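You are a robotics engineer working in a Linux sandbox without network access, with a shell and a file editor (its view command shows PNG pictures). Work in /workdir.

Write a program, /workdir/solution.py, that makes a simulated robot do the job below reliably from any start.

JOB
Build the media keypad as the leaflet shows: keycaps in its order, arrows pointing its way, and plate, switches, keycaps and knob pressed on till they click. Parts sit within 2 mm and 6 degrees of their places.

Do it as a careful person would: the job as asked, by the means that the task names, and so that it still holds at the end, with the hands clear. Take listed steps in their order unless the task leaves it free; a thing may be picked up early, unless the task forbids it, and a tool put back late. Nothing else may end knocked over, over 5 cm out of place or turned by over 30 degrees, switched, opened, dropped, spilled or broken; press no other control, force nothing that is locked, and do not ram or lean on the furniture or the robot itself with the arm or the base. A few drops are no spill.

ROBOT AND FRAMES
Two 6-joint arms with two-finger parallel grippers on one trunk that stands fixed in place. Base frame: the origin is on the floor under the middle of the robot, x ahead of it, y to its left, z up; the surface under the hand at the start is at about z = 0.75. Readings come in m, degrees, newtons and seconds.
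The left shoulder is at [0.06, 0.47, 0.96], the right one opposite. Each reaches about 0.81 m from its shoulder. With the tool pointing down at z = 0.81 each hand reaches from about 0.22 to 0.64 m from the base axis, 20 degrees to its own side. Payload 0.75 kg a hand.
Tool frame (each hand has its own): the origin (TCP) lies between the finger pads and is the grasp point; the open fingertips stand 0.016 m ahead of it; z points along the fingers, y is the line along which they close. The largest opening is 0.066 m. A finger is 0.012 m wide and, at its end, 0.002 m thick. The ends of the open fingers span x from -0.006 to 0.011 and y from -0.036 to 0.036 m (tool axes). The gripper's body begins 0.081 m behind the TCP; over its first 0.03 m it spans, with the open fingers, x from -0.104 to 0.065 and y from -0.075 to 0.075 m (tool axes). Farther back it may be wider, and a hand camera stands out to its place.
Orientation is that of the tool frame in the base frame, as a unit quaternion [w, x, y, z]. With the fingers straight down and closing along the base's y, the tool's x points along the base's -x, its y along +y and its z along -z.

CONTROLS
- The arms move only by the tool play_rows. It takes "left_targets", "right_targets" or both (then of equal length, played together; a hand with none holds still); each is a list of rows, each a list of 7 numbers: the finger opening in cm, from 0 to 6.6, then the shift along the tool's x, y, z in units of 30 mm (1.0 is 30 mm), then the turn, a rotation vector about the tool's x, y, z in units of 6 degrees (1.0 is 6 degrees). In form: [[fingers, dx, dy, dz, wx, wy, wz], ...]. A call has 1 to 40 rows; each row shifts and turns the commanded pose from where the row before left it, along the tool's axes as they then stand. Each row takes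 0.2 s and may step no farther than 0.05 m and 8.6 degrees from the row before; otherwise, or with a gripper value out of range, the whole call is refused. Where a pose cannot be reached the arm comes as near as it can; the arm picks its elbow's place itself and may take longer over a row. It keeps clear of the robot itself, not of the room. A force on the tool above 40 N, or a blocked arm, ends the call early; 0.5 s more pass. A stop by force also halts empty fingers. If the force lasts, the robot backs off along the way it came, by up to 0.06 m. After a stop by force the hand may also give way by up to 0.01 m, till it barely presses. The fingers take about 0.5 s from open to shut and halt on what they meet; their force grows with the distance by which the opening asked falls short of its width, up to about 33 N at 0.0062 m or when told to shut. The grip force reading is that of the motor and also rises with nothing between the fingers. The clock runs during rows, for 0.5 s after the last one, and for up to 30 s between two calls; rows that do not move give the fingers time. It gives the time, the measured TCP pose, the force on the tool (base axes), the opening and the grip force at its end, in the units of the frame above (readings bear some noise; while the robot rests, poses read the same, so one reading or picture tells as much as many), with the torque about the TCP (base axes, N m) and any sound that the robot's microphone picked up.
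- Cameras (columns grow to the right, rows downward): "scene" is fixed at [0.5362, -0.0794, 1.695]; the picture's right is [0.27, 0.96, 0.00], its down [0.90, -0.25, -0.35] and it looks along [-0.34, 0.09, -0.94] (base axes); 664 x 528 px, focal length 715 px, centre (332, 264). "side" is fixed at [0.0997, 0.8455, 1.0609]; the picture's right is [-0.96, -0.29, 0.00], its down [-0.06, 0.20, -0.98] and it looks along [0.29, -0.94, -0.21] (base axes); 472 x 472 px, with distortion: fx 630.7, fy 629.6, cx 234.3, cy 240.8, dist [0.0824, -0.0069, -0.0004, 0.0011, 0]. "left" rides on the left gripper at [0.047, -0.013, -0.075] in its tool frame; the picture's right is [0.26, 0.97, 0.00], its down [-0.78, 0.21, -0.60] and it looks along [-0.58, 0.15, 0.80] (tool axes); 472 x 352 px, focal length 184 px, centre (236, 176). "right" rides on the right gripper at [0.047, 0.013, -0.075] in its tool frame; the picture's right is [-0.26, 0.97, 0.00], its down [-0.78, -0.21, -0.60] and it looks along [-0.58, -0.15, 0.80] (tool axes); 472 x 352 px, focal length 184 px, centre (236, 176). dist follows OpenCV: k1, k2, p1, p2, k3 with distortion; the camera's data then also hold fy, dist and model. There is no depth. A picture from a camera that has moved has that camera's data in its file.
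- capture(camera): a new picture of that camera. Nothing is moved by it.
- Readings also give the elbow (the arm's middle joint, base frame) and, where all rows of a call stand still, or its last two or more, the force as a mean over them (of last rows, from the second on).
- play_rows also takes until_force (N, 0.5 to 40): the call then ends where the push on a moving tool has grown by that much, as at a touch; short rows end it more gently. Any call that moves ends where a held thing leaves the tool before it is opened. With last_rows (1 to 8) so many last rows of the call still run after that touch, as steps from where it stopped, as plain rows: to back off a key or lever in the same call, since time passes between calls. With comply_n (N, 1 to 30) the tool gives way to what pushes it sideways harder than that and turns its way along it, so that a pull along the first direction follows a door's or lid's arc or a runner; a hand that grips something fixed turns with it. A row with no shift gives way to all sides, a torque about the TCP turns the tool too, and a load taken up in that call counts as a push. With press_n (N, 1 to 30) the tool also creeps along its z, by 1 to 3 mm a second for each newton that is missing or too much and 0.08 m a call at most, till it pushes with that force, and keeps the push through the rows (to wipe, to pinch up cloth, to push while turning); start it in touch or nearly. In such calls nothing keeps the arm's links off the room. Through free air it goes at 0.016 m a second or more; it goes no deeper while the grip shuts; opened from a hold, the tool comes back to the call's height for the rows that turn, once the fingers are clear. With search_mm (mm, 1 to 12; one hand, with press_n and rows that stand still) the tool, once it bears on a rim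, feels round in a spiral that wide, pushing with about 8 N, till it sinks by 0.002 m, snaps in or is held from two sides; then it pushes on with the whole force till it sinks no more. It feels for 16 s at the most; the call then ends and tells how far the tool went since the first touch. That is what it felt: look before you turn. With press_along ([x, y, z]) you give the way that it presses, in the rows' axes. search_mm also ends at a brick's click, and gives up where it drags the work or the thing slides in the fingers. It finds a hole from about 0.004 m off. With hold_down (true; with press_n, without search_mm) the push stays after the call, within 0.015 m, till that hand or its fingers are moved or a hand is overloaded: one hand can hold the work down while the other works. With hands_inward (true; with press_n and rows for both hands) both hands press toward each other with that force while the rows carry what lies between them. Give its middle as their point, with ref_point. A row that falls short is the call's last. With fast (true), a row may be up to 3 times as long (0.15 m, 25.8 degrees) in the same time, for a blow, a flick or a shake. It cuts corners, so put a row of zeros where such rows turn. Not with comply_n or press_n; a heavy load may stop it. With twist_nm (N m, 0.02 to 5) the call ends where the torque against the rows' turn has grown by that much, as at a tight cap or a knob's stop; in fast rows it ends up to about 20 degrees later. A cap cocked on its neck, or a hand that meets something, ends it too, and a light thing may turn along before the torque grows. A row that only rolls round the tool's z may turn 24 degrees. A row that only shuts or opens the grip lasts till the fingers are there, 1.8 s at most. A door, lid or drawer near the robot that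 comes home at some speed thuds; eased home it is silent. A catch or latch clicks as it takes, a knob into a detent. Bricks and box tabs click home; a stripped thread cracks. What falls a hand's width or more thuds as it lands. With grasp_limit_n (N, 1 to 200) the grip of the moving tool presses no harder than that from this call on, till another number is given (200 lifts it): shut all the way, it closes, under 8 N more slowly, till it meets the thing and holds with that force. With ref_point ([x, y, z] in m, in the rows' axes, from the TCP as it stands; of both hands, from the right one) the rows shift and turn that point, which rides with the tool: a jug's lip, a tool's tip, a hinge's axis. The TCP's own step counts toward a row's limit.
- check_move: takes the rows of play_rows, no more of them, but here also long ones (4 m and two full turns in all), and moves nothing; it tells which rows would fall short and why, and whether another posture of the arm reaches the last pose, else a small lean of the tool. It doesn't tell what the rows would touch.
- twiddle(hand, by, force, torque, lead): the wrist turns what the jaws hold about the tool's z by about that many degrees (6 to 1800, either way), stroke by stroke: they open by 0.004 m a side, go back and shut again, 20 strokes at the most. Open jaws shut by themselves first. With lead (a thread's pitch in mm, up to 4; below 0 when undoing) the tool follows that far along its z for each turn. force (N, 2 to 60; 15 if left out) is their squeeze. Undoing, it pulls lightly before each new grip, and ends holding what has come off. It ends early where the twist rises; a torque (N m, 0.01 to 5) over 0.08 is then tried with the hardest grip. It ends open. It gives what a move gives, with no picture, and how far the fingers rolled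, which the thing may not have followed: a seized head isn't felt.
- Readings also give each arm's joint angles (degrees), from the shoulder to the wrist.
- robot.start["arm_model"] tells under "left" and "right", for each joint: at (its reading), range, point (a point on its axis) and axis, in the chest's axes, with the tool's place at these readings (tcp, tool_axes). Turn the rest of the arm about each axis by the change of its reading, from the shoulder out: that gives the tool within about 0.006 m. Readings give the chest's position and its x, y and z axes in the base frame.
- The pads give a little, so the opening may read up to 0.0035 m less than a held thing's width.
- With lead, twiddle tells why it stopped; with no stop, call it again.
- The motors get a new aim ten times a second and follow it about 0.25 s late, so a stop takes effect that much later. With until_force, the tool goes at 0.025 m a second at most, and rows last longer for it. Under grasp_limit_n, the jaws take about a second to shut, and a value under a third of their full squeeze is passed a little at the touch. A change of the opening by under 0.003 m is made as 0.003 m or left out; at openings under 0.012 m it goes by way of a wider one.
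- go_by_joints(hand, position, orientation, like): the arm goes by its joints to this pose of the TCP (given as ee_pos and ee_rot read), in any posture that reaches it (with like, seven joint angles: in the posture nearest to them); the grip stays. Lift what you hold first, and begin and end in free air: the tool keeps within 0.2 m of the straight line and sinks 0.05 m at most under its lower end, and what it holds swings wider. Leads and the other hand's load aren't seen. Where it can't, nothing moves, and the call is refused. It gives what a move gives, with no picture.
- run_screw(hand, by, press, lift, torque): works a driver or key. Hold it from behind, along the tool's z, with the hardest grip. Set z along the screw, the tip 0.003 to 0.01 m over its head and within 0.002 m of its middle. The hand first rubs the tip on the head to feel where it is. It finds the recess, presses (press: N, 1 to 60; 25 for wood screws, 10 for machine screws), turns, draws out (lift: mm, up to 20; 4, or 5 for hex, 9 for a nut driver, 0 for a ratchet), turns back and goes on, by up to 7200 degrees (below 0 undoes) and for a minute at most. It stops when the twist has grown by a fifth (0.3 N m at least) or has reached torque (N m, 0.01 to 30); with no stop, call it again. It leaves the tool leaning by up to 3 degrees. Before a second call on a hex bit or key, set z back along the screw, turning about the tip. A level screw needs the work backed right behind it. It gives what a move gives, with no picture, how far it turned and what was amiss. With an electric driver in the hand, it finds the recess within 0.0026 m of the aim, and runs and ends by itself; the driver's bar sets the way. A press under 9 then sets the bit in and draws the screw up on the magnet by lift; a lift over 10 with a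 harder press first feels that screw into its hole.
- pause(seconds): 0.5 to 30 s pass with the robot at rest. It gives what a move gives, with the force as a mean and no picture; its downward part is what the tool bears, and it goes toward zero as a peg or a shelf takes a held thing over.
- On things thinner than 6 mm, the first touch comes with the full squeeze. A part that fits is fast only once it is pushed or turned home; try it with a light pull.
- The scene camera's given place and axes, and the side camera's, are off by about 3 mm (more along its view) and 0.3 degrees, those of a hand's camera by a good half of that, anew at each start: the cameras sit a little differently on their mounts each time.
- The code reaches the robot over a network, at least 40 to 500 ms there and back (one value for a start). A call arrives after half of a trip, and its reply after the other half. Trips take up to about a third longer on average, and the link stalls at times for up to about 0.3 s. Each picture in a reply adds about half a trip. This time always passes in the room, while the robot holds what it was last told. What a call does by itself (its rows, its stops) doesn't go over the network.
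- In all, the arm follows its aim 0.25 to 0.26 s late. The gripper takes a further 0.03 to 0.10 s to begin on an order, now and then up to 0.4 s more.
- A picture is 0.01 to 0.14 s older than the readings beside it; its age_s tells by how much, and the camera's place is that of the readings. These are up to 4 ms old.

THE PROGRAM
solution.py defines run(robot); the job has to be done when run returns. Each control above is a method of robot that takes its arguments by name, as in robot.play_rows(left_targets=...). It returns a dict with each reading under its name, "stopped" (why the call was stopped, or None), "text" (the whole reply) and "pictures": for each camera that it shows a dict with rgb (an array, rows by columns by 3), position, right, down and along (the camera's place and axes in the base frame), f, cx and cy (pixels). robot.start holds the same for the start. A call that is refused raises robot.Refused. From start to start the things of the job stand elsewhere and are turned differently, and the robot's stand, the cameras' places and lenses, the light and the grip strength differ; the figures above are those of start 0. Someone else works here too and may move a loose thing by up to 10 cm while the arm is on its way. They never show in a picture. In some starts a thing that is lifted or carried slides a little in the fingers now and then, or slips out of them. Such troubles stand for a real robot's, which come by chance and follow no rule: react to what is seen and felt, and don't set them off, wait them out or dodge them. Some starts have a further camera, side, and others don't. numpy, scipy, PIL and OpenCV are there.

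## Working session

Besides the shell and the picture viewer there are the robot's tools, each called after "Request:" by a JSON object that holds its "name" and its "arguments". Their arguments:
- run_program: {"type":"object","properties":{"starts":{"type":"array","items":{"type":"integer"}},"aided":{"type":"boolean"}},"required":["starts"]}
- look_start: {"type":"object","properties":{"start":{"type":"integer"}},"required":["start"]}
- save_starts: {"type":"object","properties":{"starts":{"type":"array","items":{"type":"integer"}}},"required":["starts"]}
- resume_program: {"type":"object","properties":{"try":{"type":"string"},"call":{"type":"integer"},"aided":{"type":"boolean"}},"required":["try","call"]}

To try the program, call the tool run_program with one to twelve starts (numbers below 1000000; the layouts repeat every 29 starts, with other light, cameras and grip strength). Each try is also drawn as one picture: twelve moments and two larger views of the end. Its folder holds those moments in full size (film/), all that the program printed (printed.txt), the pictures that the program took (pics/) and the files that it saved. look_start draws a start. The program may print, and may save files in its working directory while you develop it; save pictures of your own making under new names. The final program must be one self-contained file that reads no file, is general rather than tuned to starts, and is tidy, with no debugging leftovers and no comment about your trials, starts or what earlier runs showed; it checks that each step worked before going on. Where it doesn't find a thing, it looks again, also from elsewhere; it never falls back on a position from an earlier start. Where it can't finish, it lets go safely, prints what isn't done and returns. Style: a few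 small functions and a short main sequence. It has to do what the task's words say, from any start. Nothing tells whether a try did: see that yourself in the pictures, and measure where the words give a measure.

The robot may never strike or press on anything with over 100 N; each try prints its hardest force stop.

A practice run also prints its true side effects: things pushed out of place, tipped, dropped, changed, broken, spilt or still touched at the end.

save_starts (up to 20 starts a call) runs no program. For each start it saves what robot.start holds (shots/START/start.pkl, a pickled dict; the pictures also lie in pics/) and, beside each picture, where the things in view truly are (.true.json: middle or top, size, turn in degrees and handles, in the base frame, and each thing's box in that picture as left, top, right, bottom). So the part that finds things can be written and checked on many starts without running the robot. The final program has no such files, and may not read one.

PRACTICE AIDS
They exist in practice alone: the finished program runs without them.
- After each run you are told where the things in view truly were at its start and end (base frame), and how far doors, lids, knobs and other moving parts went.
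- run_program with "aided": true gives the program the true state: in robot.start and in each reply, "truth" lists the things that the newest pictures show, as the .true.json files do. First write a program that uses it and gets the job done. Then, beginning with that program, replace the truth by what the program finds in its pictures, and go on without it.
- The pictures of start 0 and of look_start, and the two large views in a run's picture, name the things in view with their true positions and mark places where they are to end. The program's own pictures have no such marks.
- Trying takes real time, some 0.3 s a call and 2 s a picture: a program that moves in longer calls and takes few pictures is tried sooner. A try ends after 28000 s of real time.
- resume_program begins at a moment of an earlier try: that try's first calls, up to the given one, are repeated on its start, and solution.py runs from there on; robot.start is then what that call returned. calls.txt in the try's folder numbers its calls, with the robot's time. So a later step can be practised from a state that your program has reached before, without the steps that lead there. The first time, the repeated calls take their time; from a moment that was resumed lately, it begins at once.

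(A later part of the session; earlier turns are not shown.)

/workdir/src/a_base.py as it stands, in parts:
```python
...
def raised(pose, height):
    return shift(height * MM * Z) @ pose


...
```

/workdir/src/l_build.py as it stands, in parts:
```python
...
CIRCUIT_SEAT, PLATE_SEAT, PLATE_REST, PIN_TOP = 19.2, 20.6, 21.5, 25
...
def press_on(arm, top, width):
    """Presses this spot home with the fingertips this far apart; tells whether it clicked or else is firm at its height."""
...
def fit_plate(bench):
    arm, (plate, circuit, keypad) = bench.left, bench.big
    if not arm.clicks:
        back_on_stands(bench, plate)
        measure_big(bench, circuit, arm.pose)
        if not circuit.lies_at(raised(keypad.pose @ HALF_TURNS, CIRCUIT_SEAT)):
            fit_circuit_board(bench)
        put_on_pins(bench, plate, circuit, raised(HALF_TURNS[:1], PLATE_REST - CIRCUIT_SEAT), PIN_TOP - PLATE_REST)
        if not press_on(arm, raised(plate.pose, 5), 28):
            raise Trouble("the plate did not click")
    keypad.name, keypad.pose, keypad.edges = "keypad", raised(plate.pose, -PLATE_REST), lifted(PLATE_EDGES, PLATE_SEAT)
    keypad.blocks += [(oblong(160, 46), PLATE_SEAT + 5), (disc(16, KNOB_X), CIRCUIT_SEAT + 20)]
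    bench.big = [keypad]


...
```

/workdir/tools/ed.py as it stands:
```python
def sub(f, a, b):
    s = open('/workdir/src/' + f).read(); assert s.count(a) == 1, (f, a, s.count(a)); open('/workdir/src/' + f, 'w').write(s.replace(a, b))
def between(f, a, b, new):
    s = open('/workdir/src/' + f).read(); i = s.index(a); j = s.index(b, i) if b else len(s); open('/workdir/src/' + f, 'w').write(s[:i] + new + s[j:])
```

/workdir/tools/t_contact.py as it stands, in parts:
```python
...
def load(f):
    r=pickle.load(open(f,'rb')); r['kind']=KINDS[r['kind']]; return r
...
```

```bash
cd /workdir/tools; cat > t_jumps.py <<'E'
import sys,pickle,glob,numpy as np,re
n_runs=0
for d in sorted(glob.glob('/workdir/runs/0[3-6]*_start*')):
    try: P=pickle.load(open(d+'/pics.pkl','rb'))
    except Exception as e: continue
    n_runs+=1
    last={}
    for i,p in enumerate(P):
        tag,_,C,T,w,tr=p[:6]
        for t in tr or []:
            n=t['name']
            if 'centre' not in t: continue
            c=np.array(t['centre'])
            if n in last:
                j,c0,tag0=last[n]
                dist=np.linalg.norm((c-c0)[:2])
                tools=[q[3] for q in P[j:i+1] if q[3] is not None]
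                far=min([np.linalg.norm((T_[:3,3]-c0)[:2]) for T_ in tools]+[np.linalg.norm((T_[:3,3]-c)[:2]) for T_ in tools]+[9])
                if dist>0.02 and abs(c[2]-c0[2])<0.012 and i-j<=1 and c0[2]<0.78 and (far>0.06 or tag in('reach_for','inspect','look_at') ) and tag0 not in ('reach_for',) and not (tag0=='measure_big' and tag=='scene'):
                    print(d[14:],n[-16:],j,i,tag0,tag,c0,c,round(dist,3),round(far,3))
            last[n]=(i,c,tag)
print(n_runs)
E
timeout 560 python3 t_jumps.py | cut -c1-200 | tail -70
```

```text
066_start66 keycap 10 10 scene scene [0.359 0.053 0.765] [ 0.228 -0.092  0.765] 0.195 9
066_start66 keycap 10 10 scene scene [ 0.228 -0.092  0.765] [ 0.37  -0.006  0.765] 0.166 9
066_start66 keycap 10 10 scene scene [ 0.37  -0.006  0.765] [0.411 0.042 0.765] 0.063 9
066_start66 keycap 10 10 scene scene [0.411 0.042 0.765] [0.272 0.126 0.765] 0.162 9
066_start66 key switch 10 11 scene measure_big [ 0.43  -0.055  0.768] [0.406 0.105 0.768] 0.162 0.182
066_start66 key switch 11 11 measure_big measure_big [0.406 0.105 0.768] [0.237 0.072 0.768] 0.172 0.147
066_start66 key switch 11 11 measure_big measure_big [0.237 0.072 0.768] [0.323 0.123 0.768] 0.1 0.112
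066_start66 key switch 11 11 measure_big measure_big [0.323 0.123 0.768] [ 0.36  -0.121  0.768] 0.247 0.112
066_start66 key switch 11 11 measure_big measure_big [ 0.36  -0.121  0.768] [ 0.43  -0.055  0.768] 0.096 0.319
066_start66 keycap 10 11 scene measure_big [0.272 0.126 0.765] [0.359 0.053 0.765] 0.114 0.091
066_start66 keycap 11 11 measure_big measure_big [0.359 0.053 0.765] [ 0.228 -0.092  0.765] 0.195 0.19
066_start66 keycap 11 11 measure_big measure_big [ 0.228 -0.092  0.765] [ 0.37  -0.006  0.765] 0.166 0.247
066_start66 keycap 11 11 measure_big measure_big [ 0.37  -0.006  0.765] [0.411 0.042 0.765] 0.063 0.23
066_start66 keycap 11 11 measure_big measure_big [0.411 0.042 0.765] [0.272 0.126 0.765] 0.162 0.091
066_start66 key switch 11 12 measure_big lay_down [ 0.43  -0.055  0.768] [0.406 0.105 0.768] 0.162 0.182
066_start66 key switch 12 12 lay_down lay_down [0.406 0.105 0.768] [0.237 0.072 0.768] 0.172 0.26
066_start66 key switch 12 12 lay_down lay_down [0.237 0.072 0.768] [0.323 0.123 0.768] 0.1 0.213
066_start66 key switch 12 12 lay_down lay_down [0.323 0.123 0.768] [ 0.36  -0.121  0.768] 0.247 0.213
066_start66 key switch 12 12 lay_down lay_down [ 0.36  -0.121  0.768] [ 0.43  -0.055  0.768] 0.096 0.415
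066_start66 keycap 11 12 measure_big lay_down [0.272 0.126 0.765] [0.359 0.053 0.765] 0.114 0.091
066_start66 keycap 12 12 lay_down lay_down [0.359 0.053 0.765] [ 0.228 -0.092  0.765] 0.195 0.29
066_start66 keycap 12 12 lay_down lay_down [ 0.228 -0.092  0.765] [ 0.37  -0.006  0.765] 0.166 0.35
066_start66 keycap 12 12 lay_down lay_down [ 0.37  -0.006  0.765] [0.411 0.042 0.765] 0.063 0.318
066_start66 keycap 12 12 lay_down lay_down [0.411 0.042 0.765] [0.272 0.126 0.765] 0.162 0.206
066_start66 key switch 12 13 lay_down measure_big [ 0.43  -0.055  0.768] [0.406 0.105 0.768] 0.162 0.115
066_start66 key switch 13 13 measure_big measure_big [0.406 0.105 0.768] [0.237 0.072 0.768] 0.172 0.115
066_start66 key switch 13 13 measure_big measure_big [ 0.36  -0.121  0.768] [ 0.43  -0.055  0.768] 0.096 0.255
066_start66 keycap 13 13 measure_big measure_big [0.359 0.053 0.765] [ 0.228 -0.092  0.765] 0.195 0.127
066_start66 keycap 13 13 measure_big measure_big [ 0.228 -0.092  0.765] [ 0.37  -0.006  0.765] 0.166 0.186
066_start66 keycap 13 13 measure_big measure_big [ 0.37  -0.006  0.765] [0.411 0.042 0.765] 0.063 0.162
066_start66 key switch 13 14 measure_big measure_big [ 0.43  -0.055  0.768] [0.406 0.105 0.768] 0.162 0.115
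066_start66 key switch 14 14 measure_big measure_big [0.406 0.105 0.768] [0.237 0.072 0.768] 0.172 0.12
066_start66 key switch 14 14 measure_big measure_big [0.237 0.072 0.768] [0.323 0.123 0.768] 0.1 0.082
066_start66 key switch 14 14 measure_big measure_big [0.323 0.123 0.768] [ 0.36  -0.121  0.768] 0.247 0.082
066_start66 key switch 14 14 measure_big measure_big [ 0.36  -0.121  0.768] [ 0.43  -0.055  0.768] 0.096 0.289
066_start66 keycap 14 14 measure_big measure_big [0.359 0.053 0.765] [ 0.228 -0.092  0.765] 0.195 0.16
066_start66 keycap 14 14 measure_big measure_big [ 0.228 -0.092  0.765] [ 0.37  -0.006  0.765] 0.166 0.216
066_start66 keycap 14 14 measure_big measure_big [ 0.37  -0.006  0.765] [0.411 0.042 0.765] 0.063 0.201
066_start66 keycap 14 14 measure_big measure_big [0.411 0.042 0.765] [0.272 0.126 0.765] 0.162 0.061
066_start66 key switch 14 15 measure_big measure_big [ 0.43  -0.055  0.768] [0.406 0.105 0.768] 0.162 0.158
066_start66 key switch 15 15 measure_big measure_big [0.406 0.105 0.768] [0.237 0.072 0.768] 0.172 0.306
066_start66 key switch 15 15 measure_big measure_big [0.237 0.072 0.768] [0.323 0.123 0.768] 0.1 0.265
066_start66 key switch 15 15 measure_big measure_big [0.323 0.123 0.768] [ 0.36  -0.121  0.768] 0.247 0.265
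066_start66 key switch 15 15 measure_big measure_big [ 0.36  -0.121  0.768] [ 0.43  -0.055  0.768] 0.096 0.464
066_start66 keycap 14 15 measure_big measure_big [0.272 0.126 0.765] [0.359 0.053 0.765] 0.114 0.061
066_start66 keycap 15 15 measure_big measure_big [0.359 0.053 0.765] [ 0.228 -0.092  0.765] 0.195 0.34
066_start66 keycap 15 15 measure_big measure_big [ 0.228 -0.092  0.765] [ 0.37  -0.006  0.765] 0.166 0.4
066_start66 keycap 15 15 measure_big measure_big [ 0.37  -0.006  0.765] [0.411 0.042 0.765] 0.063 0.366
066_start66 keycap 15 15 measure_big measure_big [0.411 0.042 0.765] [0.272 0.126 0.765] 0.162 0.258
066_start66 key switch 15 16 measure_big lay_down [ 0.43  -0.055  0.768] [0.406 0.105 0.768] 0.162 0.136
066_start66 key switch 16 16 lay_down lay_down [0.406 0.105 0.768] [0.237 0.072 0.768] 0.172 0.136
066_start66 key switch 16 16 lay_down lay_down [0.237 0.072 0.768] [0.323 0.123 0.768] 0.1 0.077
066_start66 key switch 16 16 lay_down lay_down [0.323 0.123 0.768] [ 0.36  -0.121  0.768] 0.247 0.077
066_start66 key switch 16 16 lay_down lay_down [ 0.36  -0.121  0.768] [ 0.43  -0.055  0.768] 0.096 0.282
066_start66 keycap 15 16 measure_big lay_down [0.272 0.126 0.765] [0.359 0.053 0.765] 0.114 0.08
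066_start66 keycap 16 16 lay_down lay_down [0.359 0.053 0.765] [ 0.228 -0.092  0.765] 0.195 0.155
066_start66 keycap 16 16 lay_down lay_down [ 0.228 -0.092  0.765] [ 0.37  -0.006  0.765] 0.166 0.214
066_start66 keycap 16 16 lay_down lay_down [ 0.37  -0.006  0.765] [0.411 0.042 0.765] 0.063 0.188
066_start66 keycap 16 16 lay_down lay_down [0.411 0.042 0.765] [0.272 0.126 0.765] 0.162 0.08
066_start66 key switch 16 17 lay_down measure_big [ 0.43  -0.055  0.768] [0.406 0.105 0.768] 0.162 0.136
066_start66 key switch 17 17 measure_big measure_big [0.406 0.105 0.768] [0.237 0.072 0.768] 0.172 0.118
066_start66 key switch 17 17 measure_big measure_big [0.237 0.072 0.768] [0.323 0.123 0.768] 0.1 0.083
066_start66 key switch 17 17 measure_big measure_big [0.323 0.123 0.768] [ 0.36  -0.121  0.768] 0.247 0.083
066_start66 key switch 17 17 measure_big measure_big [ 0.36  -0.121  0.768] [ 0.43  -0.055  0.768] 0.096 0.29
066_start66 keycap 16 17 lay_down measure_big [0.272 0.126 0.765] [0.359 0.053 0.765] 0.114 0.06
066_start66 keycap 17 17 measure_big measure_big [0.359 0.053 0.765] [ 0.228 -0.092  0.765] 0.195 0.161
066_start66 keycap 17 17 measure_big measure_big [ 0.228 -0.092  0.765] [ 0.37  -0.006  0.765] 0.166 0.217
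066_start66 keycap 17 17 measure_big measure_big [ 0.37  -0.006  0.765] [0.411 0.042 0.765] 0.063 0.203
066_start66 keycap 17 17 measure_big measure_big [0.411 0.042 0.765] [0.272 0.126 0.765] 0.162 0.06
122
```

```bash
cd /workdir/tools; cat > t_jumps.py <<'E'
import sys,pickle,glob,numpy as np,re
n_runs=0
for d in sorted(glob.glob('/workdir/runs/0[3-6]*_start*')):
    try: P=pickle.load(open(d+'/pics.pkl','rb'))
    except Exception as e: continue
    n_runs+=1
    seen={}; first=None
    prev=None
    for i,p in enumerate(P):
        tag,_,C,T,w,tr=p[:6]
        now=[(t['name'],np.array(t['centre'])) for t in tr or [] if 'centre' in t]
        if prev is not None and len(now)==len(prev):
            gone=[(n,c) for n,c in prev if not any(n==m and np.linalg.norm(c-e)<0.012 for m,e in now)]
            new=[(n,c) for n,c in now if not any(n==m and np.linalg.norm(c-e)<0.012 for m,e in prev)]
            for n,c in gone:
                for m,e in new:
                    if n==m and abs(c[2]-e[2])<0.012 and c[2]<0.781 and np.linalg.norm(c-e)>0.02 and not(P[i-1][0] in('measure_big','reach_for') and tag=='scene'):
                        print(d[14:],n[-16:],i,P[i-1][0],tag,c,e,round(np.linalg.norm(c-e),3))
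        prev=now
print(n_runs)
E
timeout 560 python3 t_jumps.py | cut -c1-200 | tail -50
```

```text
060_start302 keycap 313 measure_big lay_down [ 0.325 -0.377  0.765] [ 0.253 -0.482  0.764] 0.127
060_start302 keycap 313 measure_big lay_down [ 0.325 -0.377  0.765] [ 0.412 -0.332  0.765] 0.098
060_start302 keycap 313 measure_big lay_down [ 0.325 -0.377  0.765] [ 0.273 -0.251  0.765] 0.136
060_start302 keycap 313 measure_big lay_down [ 0.43  -0.184  0.765] [ 0.253 -0.482  0.764] 0.347
060_start302 keycap 313 measure_big lay_down [ 0.43  -0.184  0.765] [ 0.412 -0.332  0.765] 0.149
060_start302 keycap 313 measure_big lay_down [ 0.43  -0.184  0.765] [ 0.273 -0.251  0.765] 0.171
060_start302 keycap 313 measure_big lay_down [ 0.273 -0.15   0.765] [ 0.253 -0.482  0.764] 0.333
060_start302 keycap 313 measure_big lay_down [ 0.273 -0.15   0.765] [ 0.412 -0.332  0.765] 0.229
060_start302 keycap 313 measure_big lay_down [ 0.273 -0.15   0.765] [ 0.273 -0.251  0.765] 0.101
060_start302 keycap 314 lay_down scene [ 0.253 -0.482  0.764] [ 0.41  -0.347  0.765] 0.207
060_start302 keycap 314 lay_down scene [ 0.253 -0.482  0.764] [ 0.27  -0.269  0.765] 0.214
060_start302 keycap 314 lay_down scene [ 0.412 -0.332  0.765] [ 0.254 -0.501  0.765] 0.231
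060_start302 keycap 314 lay_down scene [ 0.412 -0.332  0.765] [ 0.27  -0.269  0.765] 0.155
060_start302 keycap 314 lay_down scene [ 0.273 -0.251  0.765] [ 0.254 -0.501  0.765] 0.251
060_start302 keycap 314 lay_down scene [ 0.273 -0.251  0.765] [ 0.41  -0.347  0.765] 0.167
060_start302 key switch 368 measure_big lay_down [0.374 0.142 0.778] [0.361 0.167 0.787] 0.03
060_start302 key switch 368 measure_big lay_down [0.403 0.093 0.778] [0.361 0.167 0.787] 0.086
060_start302 key switch 368 measure_big lay_down [0.383 0.125 0.778] [0.361 0.167 0.787] 0.048
060_start302 key switch 368 measure_big lay_down [0.393 0.109 0.778] [0.361 0.167 0.787] 0.067
060_start304 keycap 61 pick_up inspect [ 0.285 -0.107  0.779] [0.384 0.362 0.77 ] 0.479
060_start307 key switch 38 pick_up scene [0.303 0.022 0.768] [ 0.385 -0.003  0.768] 0.086
060_start308 keycap 40 pick_up pick_up [ 0.313 -0.055  0.765] [ 0.361 -0.012  0.765] 0.064
060_start308 keycap 93 pick_up inspect [ 0.301 -0.091  0.773] [0.366 0.078 0.765] 0.181
060_start310 keycap 78 pick_up inspect [ 0.306 -0.044  0.78 ] [0.485 0.348 0.77 ] 0.431
060_start312 keypad case 2 measure_big lay_down [0.445 0.11  0.774] [0.405 0.136 0.78 ] 0.048
060_start325 key switch 45 pick_up scene [0.239 0.018 0.768] [ 0.261 -0.034  0.769] 0.056
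062_start302 keypad case 2 measure_big lay_down [0.445 0.11  0.774] [0.404 0.138 0.78 ] 0.05
062_start306 key switch 28 insert inspect [ 0.318 -0.109  0.768] [ 0.417 -0.108  0.768] 0.099
062_start311 keypad case 2 measure_big lay_down [0.39  0.032 0.774] [0.408 0.055 0.782] 0.03
062_start311 knurled knob 44 scene inspect [ 0.426 -0.209  0.769] [ 0.487 -0.238  0.769] 0.068
063_start227 switch plate 28 measure_big lay_down [0.437 0.162 0.78 ] [0.398 0.256 0.784] 0.102
063_start28 keycap 149 pick_up inspect [0.506 0.018 0.779] [0.346 0.335 0.77 ] 0.355
063_start311 keypad case 2 measure_big lay_down [0.39  0.032 0.774] [0.407 0.054 0.781] 0.029
063_start311 switch plate 32 measure_big lay_down [0.418 0.119 0.775] [0.395 0.207 0.783] 0.091
063_start331 keypad case 2 measure_big lay_down [0.445 0.11  0.774] [0.405 0.136 0.775] 0.048
063_start332 keycap 38 inspect pick_up [ 0.295 -0.02   0.765] [0.33  0.05  0.765] 0.078
063_start333 keycap 82 pick_up inspect [ 0.285 -0.107  0.78 ] [0.386 0.363 0.77 ] 0.481
063_start339 keycap 92 pick_up inspect [ 0.306 -0.041  0.778] [0.485 0.347 0.77 ] 0.427
063_start59 ad circuit board 7 measure_big lay_down [0.334 0.145 0.779] [0.391 0.237 0.788] 0.109
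066_start227 switch plate 12 measure_big lay_down [0.431 0.175 0.778] [0.401 0.259 0.784] 0.089
066_start401 switch plate 12 measure_big lay_down [0.436 0.157 0.78 ] [0.4   0.257 0.784] 0.106
066_start402 switch plate 19 measure_big lay_down [0.333 0.153 0.776] [0.283 0.253 0.783] 0.112
066_start404 switch plate 12 measure_big lay_down [0.324 0.23  0.774] [0.287 0.313 0.784] 0.091
066_start405 switch plate 19 measure_big lay_down [0.401 0.329 0.771] [0.348 0.404 0.782] 0.092
066_start406 keycap 3 measure_big lay_down [ 0.229 -0.044  0.762] [ 0.212 -0.036  0.754] 0.02
066_start406 switch plate 17 scene survey [0.312 0.227 0.769] [0.337 0.21  0.763] 0.031
066_start407 switch plate 12 measure_big lay_down [0.305 0.172 0.774] [0.294 0.238 0.784] 0.068
066_start59 switch plate 24 measure_big lay_down [0.294 0.112 0.773] [0.296 0.237 0.784] 0.125
066_start59 switch plate 33 lay_down measure_big [0.295 0.24  0.771] [0.282 0.411 0.76 ] 0.172
122
```

```bash
cd /workdir/tools; python3 - <<'E'
from ed import *
sub('l_build.py','if not press_on(arm, raised(plate.pose, 5), 28):','if not press_on(arm, raised(circuit.pose, PLATE_SEAT + 5 - CIRCUIT_SEAT), 28):')
E
cd ..; cat src/a_base.py src/b_shapes.py src/c_view.py
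```

```text
import itertools
from contextlib import suppress
from dataclasses import dataclass, replace

import cv2
import numpy as np
from scipy.spatial.transform import Rotation

cv2.setNumThreads(1)

MM = 0.001
DEG = np.pi / 180
X, Y, Z = np.eye(3)
MAT_Z = 0.761
TABLE_Z = 0.750


class Trouble(Exception):
    """A step did not work."""


class Stopped(Trouble):
    """The robot ended a move early."""


class Declined(Trouble):
    """The robot did not begin a move."""


class Missing(Trouble):
    """A part is nowhere on the table where a hand could take it."""


# ---------------------------------------------------------------- geometry

def unit(v):
    return v / (np.linalg.norm(v, axis=-1, keepdims=True) + 1e-12)


def turn(vector):
    """The 4x4 rotation (or a stack of them) for a rotation vector."""
    vector = np.asarray(vector, float)
    pose = np.tile(np.eye(4), vector.shape[:-1] + (1, 1))
    pose[..., :3, :3] = Rotation.from_rotvec(vector.reshape(-1, 3)).as_matrix().reshape(vector.shape + (3,))
    return pose


def shift(vector):
    vector = np.asarray(vector, float)
    pose = np.tile(np.eye(4), vector.shape[:-1] + (1, 1))
    pose[..., :3, 3] = vector
    return pose


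def about(axis, angle):
    return turn(np.multiply.outer(angle, axis))


QUARTER_TURNS = about(Z, np.arange(4) * np.pi / 2)
HALF_TURNS = QUARTER_TURNS[::2]


def flat(x, y, z, yaw):
    return shift([x, y, z]) @ about(Z, yaw)


def nudge(six):
    return shift(six[:3]) @ turn(six[3:])


def moved_to(pose, point):
    pose = np.array(pose)
    pose[..., :3, 3] = point
    return pose


def raised(pose, height):
    return shift(height * MM * Z) @ pose


def backed(pose, distance):
    return pose @ shift(-distance * MM * Z)


inv = np.linalg.inv


def rotate(pose, vectors):
    return vectors @ np.swapaxes(pose[..., :3, :3], -1, -2)


def carry(pose, points):
    points = np.asarray(points, float)
    return rotate(pose, points) + (pose[..., None, :3, 3] if points.ndim > 1 else pose[..., :3, 3])


def rotation_vector(pose):
    return Rotation.from_matrix(pose[..., :3, :3]).as_rotvec()


def yaw_of(pose):
    return np.arctan2(pose[1, 0], pose[0, 0])


def tilt_of(pose):
    return np.arccos(np.clip(pose[..., 2, 2], -1, 1))


def wrap(angle, period=2 * np.pi):
    return (angle + period / 2) % period - period / 2


def gap(a, b):
    """Distance in the plane of the table."""
    return np.linalg.norm(np.asarray(a)[..., :2] - np.asarray(b)[..., :2], axis=-1)


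def pointing_down(point, yaw, lean=0.0):
    """A tool pose; it leans about the line along which the fingers close."""
    return shift(point) @ about(Z, yaw) @ about(Y, np.pi + np.asarray(lean))


# ---------------------------------------------------------------- shapes (sizes in mm)

def oblong(length, width=None, x=0.0, y=0.0):
    return np.array([[-1, -1], [1, -1], [1, 1], [-1, 1]]) * [length / 2, (width or length) / 2] + [x, y]


def disc(diameter, x=0.0, y=0.0, corners=20):
    angles = np.arange(corners) * 2 * np.pi / corners
    return diameter / 2 * np.c_[np.cos(angles), np.sin(angles)] + [x, y]


def at_height(outline, z):
    return np.c_[outline, np.full(len(outline), z)] * MM


def edge(a, b, spacing, normal=Z, other=None, smooth=False):
    """Rows of point, direction, the normals of both faces, and whether it shows only as a contour."""
    count = max(1, round(np.linalg.norm(b - a) / (spacing * MM)))
    points = a + np.outer((np.arange(count) + 1) / (count + 1), b - a)
    rest = np.r_[unit(b - a), normal, normal if other is None else other, smooth]
    return np.c_[points, np.tile(rest, (count, 1))]


def rim(outline, z, spacing=3, normal=Z):
    corners = at_height(outline, z)
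    return np.vstack([edge(a, b, spacing, normal) for a, b in zip(corners, np.roll(corners, -1, 0))])


def solid(lower, z0, upper, z1, spacing=3, smooth=False):
    """The edges of a convex body between two outlines."""
    low, high = at_height(lower, z0), at_height(upper, z1)
    faces = unit(np.cross(np.roll(low, -1, 0) - low, high - low))
    return np.vstack([rows for i in range(len(low)) for rows in (
        edge(low[i - 1], low[i], spacing, faces[i - 1], -Z), edge(high[i - 1], high[i], spacing, faces[i - 1], Z),
        edge(low[i], high[i], spacing, faces[i - 1], faces[i], smooth))])


def finger_edges(side):
    """The outline of one open fingertip, as the hand camera sees it."""
    ends = np.array([(15.5, 50.4, -20), (8.3, 34.8, 15.7), (8.3, 33, 15.7), (-1.5, 33, 15.7), (-14.1, 36.4, -20)])
    ends = ends * [1, side, 1] * MM
    return np.vstack([edge(ends[i], ends[i + 1], spacing, -Z) for i, spacing in ((0, 3), (2, 1.5), (3, 3))])


def spots_along(outline):
    """Places for a keycap that stands on its side against this outline, with x toward it."""
    for a, b in zip(outline, np.roll(outline, -1, 0)):
        count, inward = int(np.linalg.norm(b - a) / 26), np.arctan2(*(b - a)[::-1]) + np.pi / 2
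        for i in range(count):
            yield flat(*(a + (b - a) * (i + 0.5) / count) * MM, 8.5 * MM, inward) @ shift(-4.5 * MM * X)


FINGER_EDGES = np.vstack([finger_edges(-1), finger_edges(1)])
MAT_EDGES = rim(oblong(582, 202), 0, 6)
RACK = oblong(190, 28, 165, -55)
STANDS = [oblong(5.4, 34, x, y) for x, y in ((-257, -45), (-133, -45), (-245, 45), (-145, 45))]
WALL_SPOTS = np.array([spot for outline in [RACK] + STANDS for spot in spots_along(outline)])
RACK_EDGES = np.vstack([rim(RACK, 6.2, 5)] + [rim(oblong(14.6, x=165 + 36 * i, y=-55), 6.2, 4) for i in range(-2, 3)])
KEY_X, KNOB_X = -16 + 19.05 * np.arange(-2, 3), 52
PIN_HOLES = [disc(4.3, x, corners=8) for x in (-73, 73)]
CASE_RIM = rim(oblong(159.5, 45.5), 13.4)
CASE_EDGES = np.vstack([CASE_RIM] + [rim(disc(5.3, x, y, 10), 19.2) for x in (-30, 30) for y in (-14, 14)])
CIRCUIT_EDGES = np.vstack([rim(outline, 1.6) for outline in [oblong(154.3, 40.2)] + PIN_HOLES]
                          + [rim(oblong(*size, x), 1.6, 2) for x in KEY_X for size in ((3.2, 2.6), (12.7, 12.7), (15.3, 15.3))]
                          + [solid(oblong(12, x=KNOB_X), 1.6, oblong(12, x=KNOB_X), 8, 2)])
PLATE_EDGES = np.vstack([rim(outline, 5, 2.5) for outline in [oblong(160.3, 46.3), disc(17.8, KNOB_X)] + PIN_HOLES
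                         + [oblong(14.05, x=x) for x in KEY_X]])

# Colours as (log red/green, log blue/green), measured from neutral grey.
MINT, WOOD, PLYWOOD = np.array([[-0.2, -0.06], [0.09, -0.24], [0.26, -0.42]])
HUES = dict(blue=(-0.45, 0.5), green=(-0.62, -0.5), yellow=(0.2, -0.95), red=(0.9, -0.05), orange=(0.68, -0.34))
PAINTS = list(HUES) + ["white", "black", "ground"]


def within(outline, points):
    sides, offsets = np.roll(outline, -1, 0) - outline, points[:, None, :2] - outline
    return (sides[:, 0] * offsets[..., 1] >= sides[:, 1] * offsets[..., 0]).all(1)


def face(outline, z, up, paint, marks=(), spacing=1.0):
    """Rows of point, normal times area and paint for a level face that bears marks (outline, paint)."""
    grid = np.stack(np.meshgrid(*[np.arange(-11.5, 12) * spacing] * 2), -1).reshape(-1, 2)
    grid = grid[within(outline, grid)]
    paints = np.full(len(grid), PAINTS.index(paint))
    for shape, ink in marks:
        paints[within(shape, grid)] = PAINTS.index(ink)
    return np.c_[at_height(grid, z), np.tile(up * Z * spacing ** 2, (len(grid), 1)), paints]


def walls(lower, z0, upper, z1, paint):
    """Rows like those of `face`, for the walls between two outlines."""
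    low, high, rows = at_height(lower, z0), at_height(upper, z1), []
    for i in range(len(low)):
        along, up = (low[i] - low[i - 1] + high[i] - high[i - 1]) / 2 / MM, (high[i] - low[i]) / MM
        counts = [int(np.linalg.norm(side) / 1.3) + 1 for side in (along, up)]
        for u, v in itertools.product(*[(np.arange(count) + 0.5) / count for count in counts]):
            point = (1 - v) * (u * low[i] + (1 - u) * low[i - 1]) + v * (u * high[i] + (1 - u) * high[i - 1])
            rows.append([*point, *np.cross(along, up) / np.prod(counts), PAINTS.index(paint)])
    return np.array(rows)


def arrow(back, tip, half):
    return np.array([[back, -half], [tip, 0], [back, half]])[::1 if tip > back else -1]


@dataclass(eq=False)
class Kind:
    """A kind of small part. Its frame lies in the middle of its underside, with x toward the knob's end."""
    name: str
    edges: np.ndarray
    skin: np.ndarray
    marked: np.ndarray      # the face that bears its mark
    aliases: np.ndarray     # the turns of it that only the mark tells apart
    corners: np.ndarray
    width: float
    middle: float           # the height of its middle
    rests: tuple            # the tilts at which it lies still
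    turns: int              # in how many ways it fits its place
    hold: float             # the height of the fingertips on it when it is fitted
    entry: float            # how far above its seat it meets the keypad
    play: float             # how far from its seat it may look once it has entered
    seat: float             # the height of its seat over the underside of the case
    top: float              # the height of the face on which it may be pressed


PROPPED = 100               # the tilt of a keycap that stands on its side, which it does only against a wall


def keycap(colour, ink, symbol, turns):
    body = oblong(18.1), 0, oblong(15.6), 9
    top = face(body[2], 9, 1, colour, [(mark, ink) for mark in symbol])
    edges = [solid(*body, 1.5), rim(oblong(16), 0, 2.5, -Z), rim(disc(5.5, corners=8), 1, 1, -Z)]
    return Kind(colour + " keycap", np.vstack(edges + [rim(mark, 9, 1.5) for mark in symbol]),
                np.vstack([walls(*body, colour), face(body[0], 0, -1, colour), top]), top, QUARTER_TURNS[:4 // turns],
                np.vstack([at_height(*body[:2]), at_height(*body[2:])]), width=18, middle=4.5, rests=(0, PROPPED, 180),
                turns=turns, hold=2, entry=4.5, play=2.3, seat=31.1, top=9)


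def key_switch():
    base, lid, stem = (oblong(12.6), 0, oblong(14.6), 5), (oblong(15.6), 5.2, oblong(13.2), 11.7), (oblong(4), 11.7, oblong(4), 15)
    top = face(lid[2], 11.7, 1, "white", [(oblong(6.2), "orange")])
    edges = [solid(*lid, 1.5), rim(oblong(6.2), 11.8, 1.5), rim(base[0], 0, 1.5, -Z)]
    skin = [walls(*base, "black"), face(base[0], 0, -1, "black"), walls(*lid, "white"), walls(*stem, "orange"), top]
    corners = [at_height(*level) for level in (base[:2], lid[:2], lid[2:], (disc(4.2, corners=4), 15))]
    return Kind("switch", np.vstack(edges), np.vstack(skin), top, QUARTER_TURNS[:1], np.vstack(corners), width=15.6, middle=7,
                rests=(0, 73, 104, 146), turns=4, hold=7.8, entry=5, play=4.6, seat=20.6, top=12)


def knob():
    body = disc(22), 0, disc(22.1), 15.7
    underside = face(body[0], 0, -1, "yellow", [(disc(6.5), "black")], 1.5)
    skin = [walls(*body, "yellow"), face(body[2], 15.7, 1, "yellow", spacing=1.5), underside]
    return Kind("knob", np.vstack([solid(*body, 1.8, True), rim(disc(6.5, corners=10), 0, 1, -Z)]), np.vstack(skin), underside,
                np.array([np.eye(4), shift(15.7 * MM * Z) @ about(Y, np.pi)]),
                np.vstack([at_height(*body[:2]), at_height(*body[2:])]), width=22, middle=8, rests=(0, 90, 180),
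                turns=24, hold=4, entry=12, play=5, seat=26.6, top=15.7)


SWITCH, KNOB = key_switch(), knob()
KEYCAPS = [keycap("blue", "white", [arrow(5.2, 0, 4.3), arrow(0, -5.2, 4.3)], 1),
           keycap("green", "white", [arrow(-3.5, 4.7, 4.6)], 1),
           keycap("yellow", "black", [arrow(-5.2, 0, 4.3), arrow(0, 5.2, 4.3)], 1),
           keycap("white", "black", [oblong(7.2)], 4),
           keycap("red", "white", [disc(8)], 4)]
KINDS = [SWITCH, *KEYCAPS, KNOB]


# ---------------------------------------------------------------- pictures

def camera_pose(picture):
    axes = np.array([picture["right"], picture["down"], picture["along"]]).T
    return shift(picture["position"]) @ turn(Rotation.from_matrix(axes).as_rotvec())


class View:
    """A picture with its camera's pose; convex bodies in `blockers` (camera frame) hide parts of it."""

    def __init__(self, picture, pose=None, blockers=()):
        self.pose = camera_pose(picture) if pose is None else pose
        self.focal, self.centre = picture["f"], np.array([picture["cx"], picture["cy"]])
        self.image = cv2.GaussianBlur(picture["rgb"].astype(np.float32), (0, 0), 0.6)
        self.open = np.zeros(self.image.shape[:2], np.float32)
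        self.open[3:-3, 3:-3] = 1
        for corners in blockers:
            self.hide(corners)

    def hide(self, corners):
        hull = cv2.convexHull(self.pixels(corners).clip(-9000, 9000).astype(np.int32))
        cv2.fillConvexPoly(self.open, hull, 0)
        cv2.polylines(self.open, [hull], True, 0, 3)

    def pixels(self, points):
        return self.centre + self.focal * points[..., :2] / np.maximum(points[..., 2:], 4 * MM)

    def project(self, points):
        return self.pixels(carry(inv(self.pose), points))

    def hits(self, pixels, z):
        """Where the rays through these pixels meet the level z."""
        rays = rotate(self.pose, np.insert((pixels - self.centre) / self.focal, 2, 1, axis=-1))
        return self.pose[:3, 3] + rays * (z - self.pose[2, 3]) / np.minimum(rays[..., 2:], -0.01)


def sample(image, pixels):
    grid = pixels.reshape(-1, pixels.shape[-2], 2).astype(np.float32) - 0.5
    parts = [cv2.remap(image, grid[i:i + 30000], None, cv2.INTER_LINEAR) for i in range(0, len(grid), 30000)]
    return np.concatenate(parts).reshape(pixels.shape[:-1] + image.shape[2:])


def any_contrast(change):
    return np.linalg.norm(change, axis=-1)


def onto_mat(change):
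    return 3 * np.maximum(change @ [1, -1, 0], 0)


def seen_edges(view, edges, placed):
    """The edge points that face the camera and are not hidden, with their pixels and normals."""
    points = carry(placed, edges[:, :3])
    one, other = [(rotate(placed, edges[:, i:i + 3]) * unit(points)).sum(1) < -0.02 for i in (6, 9)]
    pixels = view.pixels(points)
    along = unit(view.pixels(points + 0.1 * MM * rotate(placed, edges[:, 3:6])) - pixels)
    keep = np.where(edges[:, 12] > 0, one ^ other, one | other) & (sample(view.open, pixels) > 0.99)
    keep = np.flatnonzero(keep)[np.unique(pixels[keep] // 2.5 @ [1, 1000], return_index=True)[1]]
    return edges[keep, :3], pixels[keep], along[keep] @ [[0, 1], [-1, 0]]


def clearness(change, level):
    return np.tanh(5 * change / (level.mean(-1) + 20))


def nearest_edges(view, pixels, normals, reach, contrast):
    """How far along each normal the picture has an edge, and how clear (0 to 1) that edge is."""
    steps = np.arange(-reach - 1, reach + 1.01, 0.5)
    line = pixels[:, None] + steps[:, None] * normals[:, None]
    side = 0.7 * (normals @ [[0, 1], [-1, 0]])[:, None]
    profile = (sample(view.image, line + side) + sample(view.image, line - side)) / 2
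    slope = contrast(profile[:, 2:] - profile[:, :-2])
    steps = steps[2:-2]
    before, here, after = slope[:, :-2], slope[:, 1:-1], slope[:, 2:]
    clear = clearness(here, profile[:, 2:-2]) * (here >= np.maximum(before, after))
    clear *= sample(view.open, line[:, 2:-2]) > 0.5
    best = np.arange(len(pixels)), np.argmax(clear * np.exp(-1.2 * (steps / reach) ** 2), 1)
    bend = np.minimum(before[best] - 2 * here[best] + after[best], -1e-6)
    return steps[best[1]] + np.clip((before[best] - after[best]) / bend, -1, 1) / 4, clear[best] ** 2


def align(sights, place, spread, reaches, start=None):
    """Finds the numbers x (near zero, within about `spread`) that lay model edges on picture edges.

    `sights` lists (view, edges); place(x) gives each one's model-to-camera transform.
    Returns x and the share of the visible edge points that found their edge.
    """
    spread = np.asarray(spread, float)
    x = np.zeros(len(spread)) if start is None else np.array(start)
    for reach in reaches:
        placed = np.array([place(x + step) for step in np.vstack([0 * x, np.diag(spread) * 1e-4])])
        rows = [np.zeros((0, len(x) + 2))]
        for i, (view, edges) in enumerate(sights):
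            points, pixels, normals = seen_edges(view, edges, placed[0, i])
            if len(points):
                contrast = onto_mat if edges is MAT_EDGES else any_contrast
                slopes = ((view.pixels(carry(placed[1:, i], points)) - pixels) * normals).sum(2).T / 1e-4
                rows.append(np.column_stack([slopes, *nearest_edges(view, pixels, normals, reach, contrast)]))
        rows = np.vstack(rows)
        slopes, offsets, clear, change = rows[:, :-2], rows[:, -2], rows[:, -1], 0 * x
        for _ in range(5):
            miss = offsets - slopes @ change
            weighted = slopes.T * clear / (1 + (miss / (0.25 * reach + 0.2)) ** 2) ** 2 / (0.25 * reach + 0.2) ** 2
            change = np.linalg.solve(weighted @ slopes + np.eye(len(x)), weighted @ offsets - x / spread)
        x = x + change * spread
    return x, (clear * np.exp(-(miss / 0.8) ** 2)).sum() / (len(miss) + 10)


def refine(views, edges, guess, spread, reaches=(8, 6, 4, 3, 2, 1.5), frame=None):
    """The pose near `guess` at which the edges fit the pictures; `spread` is in mm and degrees along `frame`."""
    frame = guess if frame is None else frame
    nudged = lambda x: frame @ nudge(x) @ inv(frame) @ guess
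    x, quality = align([(view, edges) for view in views], lambda x: [inv(view.pose) @ nudged(x) for view in views],
                       np.multiply(spread, [MM, MM, MM, DEG, DEG, DEG]), reaches)
    return nudged(x), quality


def locate(view, edges, guess, spread, frame=None):
    """Like `refine`, but from several starts along the frame's x and y, so that no edge is taken for its neighbour."""
    frame = guess if frame is None else frame
    steps = np.stack(np.meshgrid(*[np.arange(-2.5, 2.51, 0.5 / size) * size for size in spread[:2]], [0]), -1)[:, :, 0]
    poses = frame @ shift(steps * MM) @ inv(frame) @ guess
    points, _, normals = seen_edges(view, edges, inv(view.pose) @ guess)
    if len(points) < 10:
        return guess, 0
    pixels = view.project(carry(poses, points))
    one, other = sample(view.image, pixels + 0.8 * normals), sample(view.image, pixels - 0.8 * normals)
    scores = (clearness(any_contrast(one - other), (one + other) / 2) ** 2).mean(-1).astype(np.float32)
    starts = [poses[peak] for peak in sorted(peaks(scores, 2, 0), key=lambda peak: -scores[peak])[:4]]
    fits = [refine([view], edges, start, spread, (3, 2, 1.5), frame) for start in starts]
    fits.append(refine([view], edges, guess, spread, (6, 4, 3, 2, 1.5), frame))
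    way = lambda pose: (inv(frame) @ pose @ inv(guess) @ frame)[:2, 3] / MM / spread[:2]
    return max(fits, key=lambda fit: fit[1] - 0.01 * (way(fit[0]) ** 2).sum())
```

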